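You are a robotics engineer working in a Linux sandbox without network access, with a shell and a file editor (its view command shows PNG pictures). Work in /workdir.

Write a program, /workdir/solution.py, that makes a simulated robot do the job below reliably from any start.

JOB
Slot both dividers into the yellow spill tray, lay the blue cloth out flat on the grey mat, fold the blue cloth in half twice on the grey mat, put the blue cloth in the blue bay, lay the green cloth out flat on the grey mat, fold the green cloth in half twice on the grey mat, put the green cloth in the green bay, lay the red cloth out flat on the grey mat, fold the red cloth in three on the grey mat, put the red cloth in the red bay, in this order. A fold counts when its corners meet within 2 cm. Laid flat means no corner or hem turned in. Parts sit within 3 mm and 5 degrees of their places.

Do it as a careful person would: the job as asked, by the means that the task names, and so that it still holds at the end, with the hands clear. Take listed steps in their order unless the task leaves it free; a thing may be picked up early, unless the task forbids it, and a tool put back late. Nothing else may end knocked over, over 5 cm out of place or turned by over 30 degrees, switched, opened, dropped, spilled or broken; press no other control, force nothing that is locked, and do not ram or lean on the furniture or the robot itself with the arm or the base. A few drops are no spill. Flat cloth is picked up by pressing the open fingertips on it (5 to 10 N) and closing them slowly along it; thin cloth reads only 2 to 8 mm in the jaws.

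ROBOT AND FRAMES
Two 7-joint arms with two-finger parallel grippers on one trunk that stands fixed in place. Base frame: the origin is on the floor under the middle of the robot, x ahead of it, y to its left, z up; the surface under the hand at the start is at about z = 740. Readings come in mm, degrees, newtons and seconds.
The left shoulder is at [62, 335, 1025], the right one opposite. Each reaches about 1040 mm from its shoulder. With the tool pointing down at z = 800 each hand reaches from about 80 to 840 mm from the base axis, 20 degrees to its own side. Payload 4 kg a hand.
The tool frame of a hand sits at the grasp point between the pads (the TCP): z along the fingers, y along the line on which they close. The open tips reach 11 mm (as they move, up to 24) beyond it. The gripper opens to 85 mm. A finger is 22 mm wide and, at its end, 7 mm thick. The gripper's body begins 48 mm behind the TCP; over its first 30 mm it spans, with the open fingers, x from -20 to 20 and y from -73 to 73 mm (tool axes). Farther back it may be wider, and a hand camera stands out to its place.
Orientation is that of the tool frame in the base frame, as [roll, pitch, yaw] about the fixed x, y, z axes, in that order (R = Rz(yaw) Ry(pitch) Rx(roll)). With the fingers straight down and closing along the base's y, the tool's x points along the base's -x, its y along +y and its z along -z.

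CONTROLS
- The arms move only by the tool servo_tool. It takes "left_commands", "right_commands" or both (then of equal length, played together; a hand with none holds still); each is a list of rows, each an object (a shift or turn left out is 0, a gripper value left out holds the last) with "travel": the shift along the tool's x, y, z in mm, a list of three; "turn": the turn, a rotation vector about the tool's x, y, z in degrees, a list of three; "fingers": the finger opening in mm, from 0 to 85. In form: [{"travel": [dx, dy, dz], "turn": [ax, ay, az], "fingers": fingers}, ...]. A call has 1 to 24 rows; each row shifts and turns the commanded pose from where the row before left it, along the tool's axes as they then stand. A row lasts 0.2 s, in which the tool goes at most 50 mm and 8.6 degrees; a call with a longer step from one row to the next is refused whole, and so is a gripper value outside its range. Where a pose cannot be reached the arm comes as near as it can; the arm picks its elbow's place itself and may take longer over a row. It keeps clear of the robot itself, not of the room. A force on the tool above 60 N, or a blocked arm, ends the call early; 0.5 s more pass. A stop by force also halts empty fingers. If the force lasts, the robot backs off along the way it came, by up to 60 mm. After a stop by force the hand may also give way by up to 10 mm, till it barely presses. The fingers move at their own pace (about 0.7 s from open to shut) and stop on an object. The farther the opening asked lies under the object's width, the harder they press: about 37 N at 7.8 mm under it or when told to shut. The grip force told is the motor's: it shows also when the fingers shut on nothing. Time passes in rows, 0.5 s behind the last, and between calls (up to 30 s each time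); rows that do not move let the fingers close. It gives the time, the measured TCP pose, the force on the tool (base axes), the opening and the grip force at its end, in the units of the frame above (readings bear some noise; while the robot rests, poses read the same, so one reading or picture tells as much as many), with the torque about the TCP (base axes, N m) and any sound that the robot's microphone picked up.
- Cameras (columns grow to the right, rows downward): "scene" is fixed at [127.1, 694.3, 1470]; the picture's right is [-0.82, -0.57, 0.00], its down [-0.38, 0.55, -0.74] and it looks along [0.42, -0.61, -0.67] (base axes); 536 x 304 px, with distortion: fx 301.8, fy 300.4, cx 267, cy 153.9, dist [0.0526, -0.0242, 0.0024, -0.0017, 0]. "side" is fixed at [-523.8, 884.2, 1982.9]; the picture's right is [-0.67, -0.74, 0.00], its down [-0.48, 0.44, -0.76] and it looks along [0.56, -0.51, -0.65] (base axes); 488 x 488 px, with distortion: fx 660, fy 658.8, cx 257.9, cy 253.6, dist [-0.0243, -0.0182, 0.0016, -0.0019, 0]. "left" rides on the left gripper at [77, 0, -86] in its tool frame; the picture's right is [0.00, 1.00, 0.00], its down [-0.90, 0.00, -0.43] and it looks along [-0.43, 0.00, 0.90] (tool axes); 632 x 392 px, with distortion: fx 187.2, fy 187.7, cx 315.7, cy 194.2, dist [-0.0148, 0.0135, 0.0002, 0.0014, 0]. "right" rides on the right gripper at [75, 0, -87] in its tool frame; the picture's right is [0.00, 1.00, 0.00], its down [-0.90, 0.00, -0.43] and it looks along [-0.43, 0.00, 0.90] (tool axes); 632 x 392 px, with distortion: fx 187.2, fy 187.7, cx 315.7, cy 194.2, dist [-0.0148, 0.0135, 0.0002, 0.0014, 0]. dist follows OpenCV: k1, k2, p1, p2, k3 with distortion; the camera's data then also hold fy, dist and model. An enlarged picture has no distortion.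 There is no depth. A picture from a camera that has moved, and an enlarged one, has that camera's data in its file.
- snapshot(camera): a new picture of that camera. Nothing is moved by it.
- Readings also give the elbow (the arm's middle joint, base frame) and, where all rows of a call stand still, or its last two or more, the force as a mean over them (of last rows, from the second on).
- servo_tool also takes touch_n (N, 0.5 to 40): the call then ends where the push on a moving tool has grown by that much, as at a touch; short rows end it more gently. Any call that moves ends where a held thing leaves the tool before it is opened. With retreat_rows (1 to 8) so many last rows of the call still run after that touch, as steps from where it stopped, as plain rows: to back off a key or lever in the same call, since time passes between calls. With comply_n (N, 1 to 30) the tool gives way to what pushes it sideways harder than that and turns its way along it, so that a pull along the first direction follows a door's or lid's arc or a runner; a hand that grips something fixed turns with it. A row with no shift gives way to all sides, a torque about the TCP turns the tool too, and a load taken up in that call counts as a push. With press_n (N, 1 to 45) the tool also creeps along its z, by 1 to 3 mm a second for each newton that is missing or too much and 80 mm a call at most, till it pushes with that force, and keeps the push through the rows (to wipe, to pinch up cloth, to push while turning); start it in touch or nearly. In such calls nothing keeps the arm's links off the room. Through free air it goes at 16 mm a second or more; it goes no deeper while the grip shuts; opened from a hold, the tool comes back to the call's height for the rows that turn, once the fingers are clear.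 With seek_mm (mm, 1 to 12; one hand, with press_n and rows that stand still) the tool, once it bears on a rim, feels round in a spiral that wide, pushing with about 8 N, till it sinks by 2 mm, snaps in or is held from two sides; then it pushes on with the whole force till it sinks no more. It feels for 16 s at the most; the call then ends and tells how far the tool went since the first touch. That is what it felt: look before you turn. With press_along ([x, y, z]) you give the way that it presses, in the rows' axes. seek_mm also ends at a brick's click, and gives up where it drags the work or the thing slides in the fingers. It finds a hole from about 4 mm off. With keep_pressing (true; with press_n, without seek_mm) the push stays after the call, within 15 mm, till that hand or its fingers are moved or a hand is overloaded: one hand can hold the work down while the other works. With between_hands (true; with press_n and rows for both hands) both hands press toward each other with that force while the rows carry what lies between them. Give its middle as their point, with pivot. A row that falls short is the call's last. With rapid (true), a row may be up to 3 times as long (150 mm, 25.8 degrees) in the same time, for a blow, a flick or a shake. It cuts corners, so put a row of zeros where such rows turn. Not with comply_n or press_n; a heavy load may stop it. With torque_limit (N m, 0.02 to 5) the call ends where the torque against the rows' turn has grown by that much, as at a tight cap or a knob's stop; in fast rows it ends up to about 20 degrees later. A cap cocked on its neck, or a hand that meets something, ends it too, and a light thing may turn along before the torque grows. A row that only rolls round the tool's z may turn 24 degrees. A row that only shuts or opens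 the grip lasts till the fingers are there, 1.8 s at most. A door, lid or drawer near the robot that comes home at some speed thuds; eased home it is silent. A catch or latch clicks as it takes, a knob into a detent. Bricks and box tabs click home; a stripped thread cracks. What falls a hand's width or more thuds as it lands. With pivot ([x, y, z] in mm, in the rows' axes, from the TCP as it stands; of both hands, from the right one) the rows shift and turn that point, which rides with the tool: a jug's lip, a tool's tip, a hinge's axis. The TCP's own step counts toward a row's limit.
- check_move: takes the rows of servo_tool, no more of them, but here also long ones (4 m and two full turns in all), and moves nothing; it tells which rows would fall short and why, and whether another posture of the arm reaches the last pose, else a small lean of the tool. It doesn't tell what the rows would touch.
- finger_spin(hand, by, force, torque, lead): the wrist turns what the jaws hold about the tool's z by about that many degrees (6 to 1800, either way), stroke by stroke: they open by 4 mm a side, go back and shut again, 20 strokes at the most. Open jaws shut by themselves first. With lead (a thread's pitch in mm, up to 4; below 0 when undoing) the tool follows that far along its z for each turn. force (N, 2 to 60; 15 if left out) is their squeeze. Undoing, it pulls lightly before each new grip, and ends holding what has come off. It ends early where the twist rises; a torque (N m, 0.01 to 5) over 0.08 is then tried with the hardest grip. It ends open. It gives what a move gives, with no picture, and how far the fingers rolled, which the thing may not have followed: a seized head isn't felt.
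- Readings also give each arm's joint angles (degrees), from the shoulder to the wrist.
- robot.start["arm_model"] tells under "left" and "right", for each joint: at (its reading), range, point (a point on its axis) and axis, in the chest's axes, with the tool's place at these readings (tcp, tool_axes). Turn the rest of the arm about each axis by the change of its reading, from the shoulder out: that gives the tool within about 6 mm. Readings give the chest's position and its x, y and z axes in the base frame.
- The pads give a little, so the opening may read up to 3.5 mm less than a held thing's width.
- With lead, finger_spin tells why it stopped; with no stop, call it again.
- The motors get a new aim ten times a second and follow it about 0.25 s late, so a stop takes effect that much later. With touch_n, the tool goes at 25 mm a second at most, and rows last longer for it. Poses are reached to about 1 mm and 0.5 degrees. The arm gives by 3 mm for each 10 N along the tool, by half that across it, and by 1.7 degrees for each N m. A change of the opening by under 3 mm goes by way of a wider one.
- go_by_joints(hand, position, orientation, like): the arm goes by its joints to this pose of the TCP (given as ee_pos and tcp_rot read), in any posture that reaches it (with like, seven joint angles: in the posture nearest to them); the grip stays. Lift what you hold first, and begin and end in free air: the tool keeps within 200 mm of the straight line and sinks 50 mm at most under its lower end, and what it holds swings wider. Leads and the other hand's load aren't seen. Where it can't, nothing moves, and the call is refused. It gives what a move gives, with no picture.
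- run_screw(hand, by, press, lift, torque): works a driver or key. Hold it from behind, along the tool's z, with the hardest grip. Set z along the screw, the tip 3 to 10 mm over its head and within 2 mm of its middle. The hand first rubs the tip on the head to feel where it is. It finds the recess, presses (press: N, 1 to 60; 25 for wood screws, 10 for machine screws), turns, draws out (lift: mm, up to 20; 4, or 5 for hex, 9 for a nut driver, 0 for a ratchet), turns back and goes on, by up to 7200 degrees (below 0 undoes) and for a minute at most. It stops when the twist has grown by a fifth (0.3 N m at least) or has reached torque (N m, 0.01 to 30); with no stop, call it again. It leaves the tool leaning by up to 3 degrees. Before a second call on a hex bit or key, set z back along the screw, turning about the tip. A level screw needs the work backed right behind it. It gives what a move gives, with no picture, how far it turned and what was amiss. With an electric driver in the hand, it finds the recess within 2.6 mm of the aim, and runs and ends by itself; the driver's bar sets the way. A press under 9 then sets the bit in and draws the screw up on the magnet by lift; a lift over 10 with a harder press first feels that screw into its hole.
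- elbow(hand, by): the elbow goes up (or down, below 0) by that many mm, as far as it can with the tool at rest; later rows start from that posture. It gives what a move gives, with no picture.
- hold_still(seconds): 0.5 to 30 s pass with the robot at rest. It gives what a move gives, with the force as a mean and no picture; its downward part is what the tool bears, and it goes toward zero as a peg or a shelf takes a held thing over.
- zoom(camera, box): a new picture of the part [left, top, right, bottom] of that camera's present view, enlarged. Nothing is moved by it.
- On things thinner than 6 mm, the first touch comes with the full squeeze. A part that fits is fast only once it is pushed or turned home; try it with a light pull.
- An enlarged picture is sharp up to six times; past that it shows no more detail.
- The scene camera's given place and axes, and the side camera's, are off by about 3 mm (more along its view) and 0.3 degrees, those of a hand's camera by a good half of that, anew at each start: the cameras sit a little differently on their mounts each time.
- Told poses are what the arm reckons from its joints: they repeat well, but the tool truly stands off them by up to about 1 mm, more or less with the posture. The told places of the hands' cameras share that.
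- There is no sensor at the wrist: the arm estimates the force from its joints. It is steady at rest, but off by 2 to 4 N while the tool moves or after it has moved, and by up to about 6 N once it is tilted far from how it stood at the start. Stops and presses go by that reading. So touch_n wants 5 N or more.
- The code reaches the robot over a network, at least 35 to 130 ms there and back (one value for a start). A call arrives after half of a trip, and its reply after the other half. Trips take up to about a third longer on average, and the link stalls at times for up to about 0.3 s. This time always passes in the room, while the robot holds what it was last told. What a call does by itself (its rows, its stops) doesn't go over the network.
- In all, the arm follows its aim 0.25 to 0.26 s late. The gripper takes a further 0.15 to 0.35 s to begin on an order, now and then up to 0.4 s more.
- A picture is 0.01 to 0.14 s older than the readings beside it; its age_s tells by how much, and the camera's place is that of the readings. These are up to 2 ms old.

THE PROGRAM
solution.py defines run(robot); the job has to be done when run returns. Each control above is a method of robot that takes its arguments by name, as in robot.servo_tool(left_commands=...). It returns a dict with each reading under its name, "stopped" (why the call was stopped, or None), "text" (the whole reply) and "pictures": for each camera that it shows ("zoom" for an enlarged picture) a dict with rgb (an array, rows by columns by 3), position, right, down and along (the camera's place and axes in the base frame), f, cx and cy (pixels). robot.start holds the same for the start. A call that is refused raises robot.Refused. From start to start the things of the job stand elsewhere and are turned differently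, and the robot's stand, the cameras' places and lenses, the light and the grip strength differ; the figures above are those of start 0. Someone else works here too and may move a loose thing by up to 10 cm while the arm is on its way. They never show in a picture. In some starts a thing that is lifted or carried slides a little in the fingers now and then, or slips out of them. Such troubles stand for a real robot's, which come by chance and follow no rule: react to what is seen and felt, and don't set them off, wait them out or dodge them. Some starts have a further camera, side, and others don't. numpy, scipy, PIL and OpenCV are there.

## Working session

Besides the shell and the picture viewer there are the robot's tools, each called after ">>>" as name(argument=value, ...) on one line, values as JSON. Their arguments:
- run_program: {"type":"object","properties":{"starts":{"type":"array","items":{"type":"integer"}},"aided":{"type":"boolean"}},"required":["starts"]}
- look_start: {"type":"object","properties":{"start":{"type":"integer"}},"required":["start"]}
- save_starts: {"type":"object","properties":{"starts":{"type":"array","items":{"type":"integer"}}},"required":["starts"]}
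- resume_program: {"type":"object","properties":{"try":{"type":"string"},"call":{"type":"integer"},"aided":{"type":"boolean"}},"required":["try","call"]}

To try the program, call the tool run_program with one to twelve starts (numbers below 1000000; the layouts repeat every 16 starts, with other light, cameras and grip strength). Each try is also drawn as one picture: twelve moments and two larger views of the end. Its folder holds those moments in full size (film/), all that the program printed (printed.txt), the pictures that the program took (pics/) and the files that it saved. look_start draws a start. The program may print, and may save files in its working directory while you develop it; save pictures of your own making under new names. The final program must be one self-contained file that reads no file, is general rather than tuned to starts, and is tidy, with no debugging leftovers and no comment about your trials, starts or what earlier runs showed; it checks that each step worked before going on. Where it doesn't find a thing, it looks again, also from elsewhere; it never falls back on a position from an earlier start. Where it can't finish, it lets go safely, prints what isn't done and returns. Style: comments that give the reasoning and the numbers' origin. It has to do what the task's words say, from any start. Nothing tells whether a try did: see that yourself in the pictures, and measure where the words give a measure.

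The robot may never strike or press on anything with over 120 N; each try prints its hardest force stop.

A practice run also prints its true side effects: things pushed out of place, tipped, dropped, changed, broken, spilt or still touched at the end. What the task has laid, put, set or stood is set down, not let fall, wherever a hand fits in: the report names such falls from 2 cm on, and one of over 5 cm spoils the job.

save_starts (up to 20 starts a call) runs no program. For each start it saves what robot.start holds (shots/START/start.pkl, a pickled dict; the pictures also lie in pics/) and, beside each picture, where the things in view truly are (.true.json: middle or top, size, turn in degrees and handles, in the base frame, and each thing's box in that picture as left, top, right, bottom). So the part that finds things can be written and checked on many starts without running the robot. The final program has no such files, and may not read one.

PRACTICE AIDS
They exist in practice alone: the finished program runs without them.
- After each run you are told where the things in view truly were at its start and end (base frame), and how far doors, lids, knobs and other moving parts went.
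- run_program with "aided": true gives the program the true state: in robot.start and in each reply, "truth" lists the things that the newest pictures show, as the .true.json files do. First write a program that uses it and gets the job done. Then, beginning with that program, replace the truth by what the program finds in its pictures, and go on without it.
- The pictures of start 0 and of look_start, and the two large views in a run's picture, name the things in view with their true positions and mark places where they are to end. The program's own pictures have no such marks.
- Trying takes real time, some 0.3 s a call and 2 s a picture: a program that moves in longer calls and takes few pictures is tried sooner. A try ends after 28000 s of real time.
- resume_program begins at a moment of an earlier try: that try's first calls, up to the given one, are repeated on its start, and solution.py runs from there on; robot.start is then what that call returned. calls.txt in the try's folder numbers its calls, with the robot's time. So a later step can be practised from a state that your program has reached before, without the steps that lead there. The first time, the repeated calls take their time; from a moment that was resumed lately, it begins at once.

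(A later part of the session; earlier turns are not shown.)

>>> run_program(starts=[32,33,34,35,36,37,38,39,40,42,43,45], aided=true)

```text
start 32: the program ran to its end; ended at 687 s after 323 calls; force stops 0; side effects: none; picture: runs/049_start32/film.png
truly, at the start (base frame, mm): long divider middle [787.0, -132.0, 760.0], turned -90.0 degrees; short divider middle [673.0, -217.0, 765.0], turned -84.0 degrees; blue cloth middle [387.0, 435.0, 757.0], its own corners [[378.0, 500.0, 741.0], [314.0, 404.0, 743.0], [398.0, 325.0, 743.0], [471.0, 517.0, 741.0]], 36% lying open; grey mat top [425.0, 60.0, 741.0], turned -90.0 degrees; blue bay top [369.0, -222.0, 744.0], turned -90.0 degrees; green cloth middle [704.0, 400.0, 755.0], its own corners [[713.0, 438.0, 741.0], [775.0, 392.0, 741.0], [700.0, 462.0, 773.0], [620.0, 463.0, 741.0]], 26% lying open; green bay top [540.0, -222.0, 744.0], turned -90.0 degrees; red cloth middle [686.0, 115.0, 758.0], its own corners [[669.0, 129.0, 741.0], [765.0, 20.0, 742.0], [666.0, 57.0, 781.0], [664.0, 231.0, 742.0]], 27% lying open; red bay top [455.0, -374.0, 744.0], turned -90.0 degrees; spill tray middle [455.0, -290.0, 757.0], turned -90.0 degrees; divider stand middle [694.0, -214.0, 748.0], turned -84.0 degrees
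truly, at the end (base frame, mm): long divider middle [455.0, -306.0, 764.0], turned 180.0 degrees; short divider middle [455.0, -222.0, 764.0], turned 90.0 degrees; blue cloth middle [387.0, 435.0, 757.0], its own corners [[378.0, 500.0, 741.0], [314.0, 404.0, 743.0], [398.0, 325.0, 743.0], [471.0, 517.0, 741.0]], 36% lying open; grey mat top [425.0, 60.0, 741.0], turned -90.0 degrees; blue bay top [370.0, -222.0, 744.0], turned -90.0 degrees; green cloth middle [704.0, 400.0, 755.0], its own corners [[713.0, 438.0, 741.0], [775.0, 392.0, 741.0], [700.0, 462.0, 773.0], [620.0, 463.0, 741.0]], 26% lying open; green bay top [541.0, -222.0, 744.0], turned -90.0 degrees; red cloth middle [404.0, 28.0, 750.0], its own corners [[397.0, 146.0, 756.0], [400.0, 142.0, 744.0], [477.0, -71.0, 753.0], [406.0, -80.0, 743.0]], 29% lying open; red bay top [456.0, -374.0, 744.0], turned -90.0 degrees; spill tray middle [456.0, -290.0, 757.0], turned -90.0 degrees; divider stand middle [694.0, -214.0, 748.0], turned -84.0 degrees
time

start 33: the program ran to its end; ended at 511 s after 245 calls; force stops 0; side effects: none; picture: runs/049_start33/film.png
truly, at the start (base frame, mm): long divider middle [771.0, -281.0, 765.0], turned -108.0 degrees; short divider middle [729.0, -267.0, 765.0], turned -108.0 degrees; blue cloth middle [445.0, 393.0, 754.0], its own corners [[407.0, 454.0, 741.0], [381.0, 362.0, 741.0], [520.0, 265.0, 746.0], [518.0, 496.0, 741.0]], 48% lying open; grey mat top [475.0, 10.0, 741.0], turned -90.0 degrees; blue bay top [419.0, -272.0, 744.0], turned -90.0 degrees; green cloth middle [697.0, 333.0, 754.0], its own corners [[696.0, 364.0, 741.0], [770.0, 334.0, 741.0], [719.0, 409.0, 769.0], [597.0, 367.0, 741.0]], 27% lying open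; green bay top [590.0, -272.0, 744.0], turned -90.0 degrees; red cloth middle [757.0, 106.0, 757.0], its own corners [[735.0, 132.0, 741.0], [772.0, -6.0, 742.0], [715.0, 162.0, 759.0], [721.0, 220.0, 741.0]], 23% lying open; red bay top [505.0, -424.0, 744.0], turned -90.0 degrees; spill tray middle [505.0, -340.0, 757.0], turned -90.0 degrees; divider stand middle [750.0, -274.0, 748.0], turned -108.0 degrees
truly, at the end (base frame, mm): long divider middle [506.0, -356.0, 764.0], turned 180.0 degrees; short divider middle [506.0, -272.0, 764.0], turned 90.0 degrees; blue cloth middle [445.0, 392.0, 753.0], its own corners [[406.0, 454.0, 741.0], [381.0, 362.0, 741.0], [520.0, 263.0, 745.0], [519.0, 497.0, 741.0]], 48% lying open; grey mat top [475.0, 10.0, 741.0], turned -90.0 degrees; blue bay top [420.0, -272.0, 744.0], turned -90.0 degrees; green cloth middle [697.0, 333.0, 754.0], its own corners [[696.0, 364.0, 741.0], [770.0, 334.0, 741.0], [719.0, 409.0, 769.0], [597.0, 367.0, 741.0]], 27% lying open; green bay top [591.0, -272.0, 744.0], turned -90.0 degrees; red cloth middle [509.0, -426.0, 748.0], its own corners [[384.0, -384.0, 748.0], [386.0, -469.0, 747.0], [632.0, -470.0, 747.0], [631.0, -394.0, 763.0]], 33% lying open; red bay top [505.0, -424.0, 744.0], turned -90.0 degrees; spill tray middle [505.0, -340.0, 757.0], turned -90.0 degrees; divider stand middle [750.0, -274.0, 748.0], turned -108.0 degrees

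start 34: the program ran to its end; ended at 565 s after 271 calls; force stops 0; side effects: none; picture: runs/049_start34/film.png
truly, at the start (base frame, mm): long divider middle [758.0, -299.0, 765.0], turned -95.0 degrees; short divider middle [714.0, -295.0, 765.0], turned -95.0 degrees; blue cloth middle [423.0, 335.0, 757.0], its own corners [[426.0, 369.0, 742.0], [373.0, 296.0, 741.0], [430.0, 256.0, 741.0], [504.0, 409.0, 742.0]], 26% lying open; grey mat top [475.0, -40.0, 741.0], turned -90.0 degrees; blue bay top [420.0, -322.0, 744.0], turned -90.0 degrees; green cloth middle [791.0, 273.0, 755.0], its own corners [[807.0, 308.0, 741.0], [870.0, 259.0, 741.0], [794.0, 340.0, 770.0], [674.0, 304.0, 741.0]], 26% lying open; green bay top [591.0, -322.0, 744.0], turned -90.0 degrees; red cloth middle [712.0, 9.0, 757.0], its own corners [[698.0, 31.0, 741.0], [723.0, -98.0, 742.0], [687.0, 24.0, 774.0], [672.0, 127.0, 741.0]], 25% lying open; red bay top [505.0, -474.0, 744.0], turned -90.0 degrees; spill tray middle [505.0, -390.0, 757.0], turned -90.0 degrees; divider stand middle [736.0, -297.0, 748.0], turned -95.0 degrees
truly, at the end (base frame, mm): long divider middle [508.0, -407.0, 764.0], turned -180.0 degrees; short divider middle [507.0, -322.0, 764.0], turned 90.0 degrees; blue cloth middle [423.0, 335.0, 757.0], its own corners [[426.0, 369.0, 742.0], [373.0, 296.0, 741.0], [430.0, 256.0, 741.0], [504.0, 409.0, 742.0]], 26% lying open; grey mat top [475.0, -40.0, 741.0], turned -90.0 degrees; blue bay top [421.0, -322.0, 744.0], turned -90.0 degrees; green cloth middle [791.0, 273.0, 755.0], its own corners [[807.0, 308.0, 741.0], [870.0, 259.0, 741.0], [794.0, 340.0, 770.0], [674.0, 304.0, 741.0]], 26% lying open; green bay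 top [592.0, -322.0, 744.0], turned -90.0 degrees; red cloth middle [473.0, -41.0, 744.0], its own corners [[346.0, 104.0, 748.0], [356.0, -179.0, 742.0], [596.0, -185.0, 753.0], [595.0, 103.0, 755.0]], 99% lying open; red bay top [507.0, -474.0, 744.0], turned -90.0 degrees; spill tray middle [507.0, -390.0, 757.0], turned -90.0 degrees; divider stand middle [736.0, -297.0, 748.0], turned -95.0 degrees
time

start 35: the program ran to its end; ended at 638 s after 296 calls; force stops 0; side effects: none; picture: runs/049_start35/film.png
truly, at the start (base frame, mm): long divider middle [781.0, -309.0, 765.0], turned -108.0 degrees; short divider middle [739.0, -296.0, 765.0], turned -108.0 degrees; blue cloth middle [442.0, 313.0, 757.0], its own corners [[404.0, 375.0, 741.0], [380.0, 275.0, 741.0], [542.0, 212.0, 741.0], [488.0, 426.0, 741.0]], 43% lying open; grey mat top [475.0, 10.0, 741.0], turned -90.0 degrees; blue bay top [419.0, -272.0, 744.0], turned -90.0 degrees; green cloth middle [723.0, 342.0, 758.0], its own corners [[736.0, 378.0, 741.0], [780.0, 289.0, 760.0], [753.0, 373.0, 789.0], [622.0, 386.0, 741.0]], 25% lying open; green bay top [590.0, -272.0, 744.0], turned -90.0 degrees; red cloth middle [721.0, 88.0, 759.0], its own corners [[682.0, 117.0, 741.0], [738.0, -8.0, 742.0], [687.0, 78.0, 785.0], [667.0, 195.0, 741.0]], 24% lying open; red bay top [505.0, -424.0, 744.0], turned -90.0 degrees; spill tray middle [505.0, -340.0, 757.0], turned -90.0 degrees; divider stand middle [760.0, -302.0, 748.0], turned -108.0 degrees
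truly, at the end (base frame, mm): long divider middle [507.0, -357.0, 764.0], turned -180.0 degrees; short divider middle [507.0, -272.0, 764.0], turned 90.0 degrees; blue cloth middle [442.0, 314.0, 757.0], its own corners [[404.0, 375.0, 741.0], [380.0, 275.0, 741.0], [523.0, 209.0, 742.0], [487.0, 427.0, 741.0]], 41% lying open; grey mat top [475.0, 10.0, 741.0], turned -90.0 degrees; blue bay top [421.0, -272.0, 744.0], turned -90.0 degrees; green cloth middle [723.0, 342.0, 758.0], its own corners [[736.0, 378.0, 741.0], [780.0, 289.0, 760.0], [753.0, 373.0, 789.0], [622.0, 386.0, 741.0]], 25% lying open; green bay top [592.0, -272.0, 744.0], turned -90.0 degrees; red cloth middle [430.0, 117.0, 754.0], its own corners [[449.0, 53.0, 742.0], [410.0, 40.0, 755.0], [441.0, 225.0, 757.0], [511.0, 223.0, 755.0]], 29% lying open; red bay top [506.0, -424.0, 744.0], turned -90.0 degrees; spill tray middle [506.0, -340.0, 757.0], turned -90.0 degrees; divider stand middle [761.0, -303.0, 748.0], turned -108.0 degrees
time

start 36: the program ran to its end; ended at 527 s after 241 calls; force stops 0; side effects: none; picture: runs/049_start36/film.png
truly, at the start (base frame, mm): long divider middle [751.0, -164.0, 760.0], turned -78.0 degrees; short divider middle [623.0, -165.0, 765.0], turned -87.0 degrees; blue cloth middle [387.0, 436.0, 759.0], its own corners [[368.0, 489.0, 741.0], [326.0, 406.0, 741.0], [416.0, 316.0, 742.0], [457.0, 512.0, 741.0]], 38% lying open; grey mat top [375.0, 110.0, 741.0], turned -90.0 degrees; blue bay top [319.0, -172.0, 744.0], turned -90.0 degrees; green cloth middle [664.0, 370.0, 756.0], its own corners [[679.0, 399.0, 741.0], [723.0, 331.0, 751.0], [671.0, 432.0, 776.0], [573.0, 435.0, 741.0]], 25% lying open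; green bay top [490.0, -172.0, 744.0], turned -90.0 degrees; red cloth middle [610.0, 176.0, 758.0], its own corners [[587.0, 196.0, 741.0], [643.0, 82.0, 742.0], [571.0, 225.0, 768.0], [570.0, 296.0, 741.0]], 23% lying open; red bay top [405.0, -324.0, 744.0], turned -90.0 degrees; spill tray middle [405.0, -240.0, 757.0], turned -90.0 degrees; divider stand middle [644.0, -164.0, 748.0], turned -87.0 degrees
truly, at the end (base frame, mm): long divider middle [405.0, -257.0, 764.0], turned 180.0 degrees; short divider middle [405.0, -172.0, 764.0], turned 90.0 degrees; blue cloth middle [389.0, 429.0, 756.0], its own corners [[368.0, 489.0, 741.0], [326.0, 403.0, 741.0], [436.0, 294.0, 744.0], [468.0, 508.0, 741.0]], 44% lying open; grey mat top [375.0, 110.0, 741.0], turned -90.0 degrees; blue bay top [320.0, -172.0, 744.0], turned -90.0 degrees; green cloth middle [664.0, 370.0, 756.0], its own corners [[679.0, 399.0, 741.0], [723.0, 331.0, 751.0], [671.0, 432.0, 776.0], [573.0, 435.0, 741.0]], 25% lying open; green bay top [491.0, -172.0, 744.0], turned -90.0 degrees; red cloth middle [422.0, -307.0, 762.0], its own corners [[509.0, -300.0, 745.0], [501.0, -266.0, 782.0], [383.0, -249.0, 793.0], [337.0, -292.0, 763.0]], 20% lying open; red bay top [405.0, -324.0, 744.0], turned -90.0 degrees; spill tray middle [405.0, -240.0, 757.0], turned -90.0 degrees; divider stand middle [644.0, -164.0, 748.0], turned -87.0 degrees
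the red cloth is not to be seen

start 37: the program ran to its end; ended at 543 s after 267 calls; force stops 0; side effects: none; picture: runs/049_start37/film.png
truly, at the start (base frame, mm): long divider middle [889.0, -279.0, 760.0], turned -86.0 degrees; short divider middle [727.0, -247.0, 765.0], turned -96.0 degrees; blue cloth middle [447.0, 350.0, 755.0], its own corners [[412.0, 415.0, 741.0], [390.0, 321.0, 747.0], [525.0, 230.0, 744.0], [513.0, 457.0, 741.0]], 46% lying open; grey mat top [475.0, 10.0, 741.0], turned -90.0 degrees; blue bay top [420.0, -272.0, 744.0], turned -90.0 degrees; green cloth middle [686.0, 363.0, 754.0], its own corners [[691.0, 402.0, 741.0], [774.0, 373.0, 755.0], [682.0, 422.0, 763.0], [573.0, 361.0, 741.0]], 29% lying open; green bay top [591.0, -272.0, 744.0], turned -90.0 degrees; red cloth middle [800.0, 99.0, 760.0], its own corners [[771.0, 132.0, 741.0], [794.0, -2.0, 742.0], [762.0, 104.0, 780.0], [789.0, 221.0, 741.0]], 26% lying open; red bay top [505.0, -424.0, 744.0], turned -90.0 degrees; spill tray middle [505.0, -340.0, 757.0], turned -90.0 degrees; divider stand middle [749.0, -249.0, 748.0], turned -96.0 degrees
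truly, at the end (base frame, mm): long divider middle [505.0, -356.0, 764.0], turned -180.0 degrees; short divider middle [505.0, -272.0, 764.0], turned 90.0 degrees; blue cloth middle [447.0, 350.0, 755.0], its own corners [[412.0, 415.0, 741.0], [390.0, 321.0, 747.0], [525.0, 230.0, 744.0], [513.0, 457.0, 741.0]], 46% lying open; grey mat top [475.0, 10.0, 741.0], turned -90.0 degrees; blue bay top [420.0, -272.0, 744.0], turned -90.0 degrees; green cloth middle [686.0, 363.0, 754.0], its own corners [[691.0, 402.0, 741.0], [774.0, 373.0, 755.0], [682.0, 422.0, 763.0], [573.0, 361.0, 741.0]], 29% lying open; green bay top [591.0, -272.0, 744.0], turned -90.0 degrees; red cloth middle [459.0, 122.0, 749.0], its own corners [[497.0, 1.0, 742.0], [428.0, 7.0, 744.0], [437.0, 235.0, 762.0], [493.0, 257.0, 742.0]], 33% lying open; red bay top [505.0, -424.0, 744.0], turned -90.0 degrees; spill tray middle [505.0, -340.0, 757.0], turned -90.0 degrees; divider stand middle [749.0, -249.0, 748.0], turned -96.0 degrees
time

start 38: the program ran to its end; ended at 542 s after 259 calls; force stops 0; side effects: none; picture: runs/049_start38/film.png
truly, at the start (base frame, mm): long divider middle [815.0, -217.0, 760.0], turned 76.0 degrees; short divider middle [688.0, -235.0, 765.0], turned -99.0 degrees; blue cloth middle [427.0, 450.0, 756.0], its own corners [[401.0, 524.0, 741.0], [378.0, 414.0, 742.0], [456.0, 378.0, 741.0], [508.0, 543.0, 741.0]], 41% lying open; grey mat top [425.0, 60.0, 741.0], turned -90.0 degrees; blue bay top [369.0, -222.0, 744.0], turned -90.0 degrees; green cloth middle [748.0, 392.0, 756.0], its own corners [[770.0, 428.0, 741.0], [806.0, 362.0, 741.0], [759.0, 455.0, 753.0], [674.0, 470.0, 743.0]], 25% lying open; green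 bay top [540.0, -222.0, 744.0], turned -90.0 degrees; red cloth middle [665.0, 98.0, 760.0], its own corners [[645.0, 123.0, 741.0], [683.0, -16.0, 742.0], [630.0, 66.0, 780.0], [627.0, 209.0, 741.0]], 24% lying open; red bay top [455.0, -374.0, 744.0], turned -90.0 degrees; spill tray middle [455.0, -290.0, 757.0], turned -90.0 degrees; divider stand middle [710.0, -238.0, 748.0], turned -99.0 degrees
truly, at the end (base frame, mm): long divider middle [455.0, -307.0, 764.0], turned 0.0 degrees; short divider middle [455.0, -223.0, 764.0], turned 90.0 degrees; blue cloth middle [427.0, 450.0, 756.0], its own corners [[401.0, 524.0, 741.0], [378.0, 414.0, 742.0], [456.0, 378.0, 741.0], [508.0, 543.0, 741.0]], 41% lying open; grey mat top [425.0, 60.0, 741.0], turned -90.0 degrees; blue bay top [370.0, -223.0, 744.0], turned -90.0 degrees; green cloth middle [748.0, 392.0, 756.0], its own corners [[770.0, 428.0, 741.0], [806.0, 362.0, 741.0], [759.0, 455.0, 753.0], [674.0, 470.0, 743.0]], 25% lying open; green bay top [541.0, -223.0, 744.0], turned -90.0 degrees; red cloth middle [441.0, 51.0, 749.0], its own corners [[398.0, -76.0, 742.0], [430.0, -38.0, 763.0], [507.0, 160.0, 749.0], [433.0, 160.0, 748.0]], 33% lying open; red bay top [455.0, -375.0, 744.0], turned -90.0 degrees; spill tray middle [455.0, -291.0, 757.0], turned -90.0 degrees; divider stand middle [709.0, -238.0, 748.0], turned -99.0 degrees
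time

start 39: the program ran to its end; ended at 538 s after 241 calls; force stops 0; side effects: none; picture: runs/049_start39/film.png
truly, at the start (base frame, mm): long divider middle [881.0, -241.0, 760.0], turned 80.0 degrees; short divider middle [724.0, -126.0, 765.0], turned -86.0 degrees; blue cloth middle [455.0, 403.0, 757.0], its own corners [[444.0, 458.0, 741.0], [390.0, 398.0, 741.0], [539.0, 298.0, 745.0], [518.0, 499.0, 741.0]], 40% lying open; grey mat top [475.0, 60.0, 741.0], turned -90.0 degrees; blue bay top [419.0, -222.0, 744.0], turned -90.0 degrees; green cloth middle [759.0, 383.0, 755.0], its own corners [[775.0, 418.0, 741.0], [828.0, 354.0, 742.0], [755.0, 443.0, 758.0], [678.0, 458.0, 741.0]], 27% lying open; green bay top [590.0, -222.0, 744.0], turned -90.0 degrees; red cloth middle [701.0, 118.0, 759.0], its own corners [[677.0, 153.0, 741.0], [714.0, 22.0, 742.0], [657.0, 110.0, 798.0], [666.0, 237.0, 741.0]], 24% lying open; red bay top [505.0, -374.0, 744.0], turned -90.0 degrees; spill tray middle [505.0, -290.0, 757.0], turned -90.0 degrees; divider stand middle [746.0, -125.0, 748.0], turned -86.0 degrees
truly, at the end (base frame, mm): long divider middle [506.0, -307.0, 764.0], turned 0.0 degrees; short divider middle [505.0, -222.0, 764.0], turned 90.0 degrees; blue cloth middle [455.0, 403.0, 757.0], its own corners [[444.0, 458.0, 741.0], [390.0, 398.0, 741.0], [539.0, 298.0, 745.0], [518.0, 499.0, 741.0]], 40% lying open; grey mat top [475.0, 60.0, 741.0], turned -90.0 degrees; blue bay top [420.0, -222.0, 744.0], turned -90.0 degrees; green cloth middle [759.0, 383.0, 755.0], its own corners [[775.0, 418.0, 741.0], [828.0, 354.0, 742.0], [755.0, 443.0, 758.0], [678.0, 458.0, 741.0]], 27% lying open; green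 bay top [591.0, -222.0, 744.0], turned -90.0 degrees; red cloth middle [470.0, 50.0, 744.0], its own corners [[345.0, 191.0, 748.0], [343.0, -77.0, 742.0], [595.0, -88.0, 744.0], [587.0, 190.0, 742.0]], 95% lying open; red bay top [505.0, -374.0, 744.0], turned -90.0 degrees; spill tray middle [505.0, -290.0, 757.0], turned -90.0 degrees; divider stand middle [746.0, -125.0, 748.0], turned -86.0 degrees
time

start 40: the program ran to its end; ended at 672 s after 312 calls; force stops 0; side effects: none; picture: runs/049_start40/film.png
truly, at the start (base frame, mm): long divider middle [867.0, -302.0, 760.0], turned 117.0 degrees; short divider middle [728.0, -270.0, 765.0], turned -90.0 degrees; blue cloth middle [464.0, 319.0, 754.0], its own corners [[418.0, 371.0, 741.0], [403.0, 271.0, 741.0], [574.0, 222.0, 743.0], [501.0, 440.0, 741.0]], 46% lying open; grey mat top [475.0, 10.0, 741.0], turned -90.0 degrees; blue bay top [419.0, -272.0, 744.0], turned -90.0 degrees; green cloth middle [715.0, 356.0, 756.0], its own corners [[714.0, 389.0, 741.0], [785.0, 344.0, 742.0], [725.0, 414.0, 762.0], [626.0, 407.0, 741.0]], 24% lying open; green bay top [590.0, -272.0, 744.0], turned -90.0 degrees; red cloth middle [723.0, 132.0, 756.0], its own corners [[710.0, 146.0, 741.0], [756.0, 4.0, 742.0], [667.0, 162.0, 746.0], [709.0, 250.0, 746.0]], 25% lying open; red bay top [505.0, -424.0, 744.0], turned -90.0 degrees; spill tray middle [505.0, -340.0, 757.0], turned -90.0 degrees; divider stand middle [750.0, -270.0, 748.0], turned -90.0 degrees
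truly, at the end (base frame, mm): long divider middle [507.0, -357.0, 764.0], turned -180.0 degrees; short divider middle [507.0, -272.0, 764.0], turned 90.0 degrees; blue cloth middle [465.0, 317.0, 753.0], its own corners [[418.0, 371.0, 741.0], [402.0, 271.0, 741.0], [571.0, 213.0, 743.0], [501.0, 440.0, 741.0]], 48% lying open; grey mat top [475.0, 10.0, 741.0], turned -90.0 degrees; blue bay top [421.0, -272.0, 744.0], turned -90.0 degrees; green cloth middle [715.0, 356.0, 756.0], its own corners [[714.0, 389.0, 741.0], [785.0, 344.0, 742.0], [725.0, 414.0, 762.0], [626.0, 407.0, 741.0]], 24% lying open; green bay top [592.0, -272.0, 744.0], turned -90.0 degrees; red cloth middle [430.0, 155.0, 752.0], its own corners [[517.0, 244.0, 746.0], [463.0, 218.0, 750.0], [383.0, 56.0, 742.0], [448.0, 57.0, 746.0]], 26% lying open; red bay top [507.0, -424.0, 744.0], turned -90.0 degrees; spill tray middle [507.0, -340.0, 757.0], turned -90.0 degrees; divider stand middle [749.0, -270.0, 748.0], turned -90.0 degrees
time

start 42: the program ran to its end; ended at 534 s after 253 calls; force stops 0; side effects: none; picture: runs/049_start42/film.png
truly, at the start (base frame, mm): long divider middle [810.0, -235.0, 760.0], turned 65.0 degrees; short divider middle [683.0, -199.0, 765.0], turned -108.0 degrees; blue cloth middle [423.0, 327.0, 755.0], its own corners [[380.0, 354.0, 741.0], [396.0, 276.0, 741.0], [541.0, 249.0, 748.0], [447.0, 450.0, 741.0]], 44% lying open; grey mat top [425.0, 10.0, 741.0], turned -90.0 degrees; blue bay top [369.0, -272.0, 744.0], turned -90.0 degrees; green cloth middle [690.0, 276.0, 753.0], its own corners [[700.0, 311.0, 741.0], [766.0, 276.0, 741.0], [673.0, 338.0, 767.0], [601.0, 334.0, 741.0]], 27% lying open; green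 bay top [540.0, -272.0, 744.0], turned -90.0 degrees; red cloth middle [713.0, 50.0, 757.0], its own corners [[702.0, 63.0, 741.0], [756.0, -73.0, 742.0], [654.0, 48.0, 761.0], [694.0, 153.0, 741.0]], 25% lying open; red bay top [455.0, -424.0, 744.0], turned -90.0 degrees; spill tray middle [455.0, -340.0, 757.0], turned -90.0 degrees; divider stand middle [704.0, -206.0, 748.0], turned -108.0 degrees
truly, at the end (base frame, mm): long divider middle [457.0, -357.0, 764.0], turned 0.0 degrees; short divider middle [456.0, -272.0, 764.0], turned 90.0 degrees; blue cloth middle [416.0, 161.0, 748.0], its own corners [[295.0, 122.0, 742.0], [492.0, 100.0, 745.0], [443.0, 70.0, 742.0], [293.0, 207.0, 741.0]], 42% lying open; grey mat top [425.0, 10.0, 741.0], turned -90.0 degrees; blue bay top [370.0, -272.0, 744.0], turned -90.0 degrees; green cloth middle [690.0, 276.0, 753.0], its own corners [[700.0, 311.0, 741.0], [766.0, 276.0, 741.0], [673.0, 338.0, 767.0], [601.0, 334.0, 741.0]], 27% lying open; green bay top [541.0, -272.0, 744.0], turned -90.0 degrees; red cloth middle [346.0, 5.0, 749.0], its own corners [[457.0, -29.0, 754.0], [359.0, -167.0, 749.0], [428.0, 50.0, 754.0], [320.0, 164.0, 765.0]], 48% lying open; red bay top [456.0, -424.0, 744.0], turned -90.0 degrees; spill tray middle [456.0, -340.0, 757.0], turned -90.0 degrees; divider stand middle [704.0, -206.0, 748.0], turned -108.0 degrees
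time

start 43: the program ran to its end; ended at 679 s after 320 calls; force stops 0; side effects: none; picture: runs/049_start43/film.png
truly, at the start (base frame, mm): long divider middle [826.0, -270.0, 760.0], turned 65.0 degrees; short divider middle [672.0, -231.0, 765.0], turned -95.0 degrees; blue cloth middle [407.0, 258.0, 760.0], its own corners [[386.0, 314.0, 741.0], [324.0, 234.0, 746.0], [409.0, 191.0, 741.0], [453.0, 353.0, 741.0]], 31% lying open; grey mat top [425.0, -40.0, 741.0], turned -90.0 degrees; blue bay top [369.0, -322.0, 744.0], turned -90.0 degrees; green cloth middle [676.0, 305.0, 757.0], its own corners [[665.0, 348.0, 741.0], [744.0, 313.0, 741.0], [706.0, 370.0, 775.0], [554.0, 320.0, 741.0]], 26% lying open; green bay top [540.0, -322.0, 744.0], turned -90.0 degrees; red cloth middle [735.0, -17.0, 759.0], its own corners [[701.0, -2.0, 741.0], [763.0, -130.0, 742.0], [721.0, -29.0, 788.0], [653.0, 48.0, 741.0]], 25% lying open; red bay top [455.0, -474.0, 744.0], turned -90.0 degrees; spill tray middle [455.0, -390.0, 757.0], turned -90.0 degrees; divider stand middle [694.0, -233.0, 748.0], turned -95.0 degrees
truly, at the end (base frame, mm): long divider middle [457.0, -406.0, 764.0], turned 0.0 degrees; short divider middle [457.0, -321.0, 764.0], turned 90.0 degrees; blue cloth middle [408.0, 258.0, 757.0], its own corners [[385.0, 314.0, 741.0], [322.0, 234.0, 744.0], [425.0, 193.0, 741.0], [452.0, 356.0, 741.0]], 33% lying open; grey mat top [425.0, -40.0, 741.0], turned -90.0 degrees; blue bay top [371.0, -322.0, 744.0], turned -90.0 degrees; green cloth middle [676.0, 305.0, 757.0], its own corners [[665.0, 348.0, 741.0], [744.0, 313.0, 741.0], [706.0, 370.0, 775.0], [554.0, 320.0, 741.0]], 26% lying open; green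 bay top [542.0, -322.0, 744.0], turned -90.0 degrees; red cloth middle [430.0, 79.0, 749.0], its own corners [[463.0, -37.0, 742.0], [384.0, -37.0, 752.0], [414.0, 178.0, 764.0], [478.0, 212.0, 747.0]], 33% lying open; red bay top [457.0, -474.0, 744.0], turned -90.0 degrees; spill tray middle [457.0, -390.0, 757.0], turned -90.0 degrees; divider stand middle [694.0, -233.0, 748.0], turned -95.0 degrees
time

start 45: the program ran to its end; ended at 552 s after 245 calls; force stops 0; side effects: none; picture: runs/049_start45/film.png
truly, at the start (base frame, mm): long divider middle [894.0, -230.0, 760.0], turned 89.0 degrees; short divider middle [686.0, -235.0, 765.0], turned -113.0 degrees; blue cloth middle [393.0, 311.0, 756.0], its own corners [[359.0, 351.0, 743.0], [333.0, 284.0, 741.0], [480.0, 248.0, 744.0], [460.0, 418.0, 741.0]], 31% lying open; grey mat top [425.0, 10.0, 741.0], turned -90.0 degrees; blue bay top [369.0, -272.0, 744.0], turned -90.0 degrees; green cloth middle [736.0, 292.0, 756.0], its own corners [[735.0, 324.0, 741.0], [806.0, 317.0, 743.0], [755.0, 356.0, 768.0], [624.0, 296.0, 741.0]], 25% lying open; green bay top [540.0, -272.0, 744.0], turned -90.0 degrees; red cloth middle [708.0, 29.0, 758.0], its own corners [[696.0, 62.0, 741.0], [712.0, -80.0, 742.0], [679.0, 67.0, 753.0], [659.0, 135.0, 741.0]], 24% lying open; red bay top [455.0, -424.0, 744.0], turned -90.0 degrees; spill tray middle [455.0, -340.0, 757.0], turned -90.0 degrees; divider stand middle [706.0, -244.0, 748.0], turned -113.0 degrees
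truly, at the end (base frame, mm): long divider middle [454.0, -356.0, 764.0], turned 0.0 degrees; short divider middle [455.0, -272.0, 764.0], turned 90.0 degrees; blue cloth middle [430.0, -25.0, 746.0], its own corners [[329.0, 100.0, 742.0], [320.0, -154.0, 742.0], [406.0, 7.0, 742.0], [544.0, 37.0, 742.0]], 67% lying open; grey mat top [425.0, 10.0, 741.0], turned -90.0 degrees; blue bay top [370.0, -272.0, 744.0], turned -90.0 degrees; green cloth middle [736.0, 292.0, 756.0], its own corners [[735.0, 324.0, 741.0], [806.0, 317.0, 743.0], [755.0, 356.0, 768.0], [624.0, 296.0, 741.0]], 25% lying open; green bay top [541.0, -272.0, 744.0], turned -90.0 degrees; red cloth middle [444.0, -8.0, 751.0], its own corners [[329.0, 135.0, 744.0], [352.0, -110.0, 743.0], [574.0, -108.0, 742.0], [552.0, 122.0, 761.0]], 83% lying open; red bay top [455.0, -424.0, 744.0], turned -90.0 degrees; spill tray middle [455.0, -340.0, 757.0], turned -90.0 degrees; divider stand middle [706.0, -244.0, 748.0], turned -113.0 degrees
time
```

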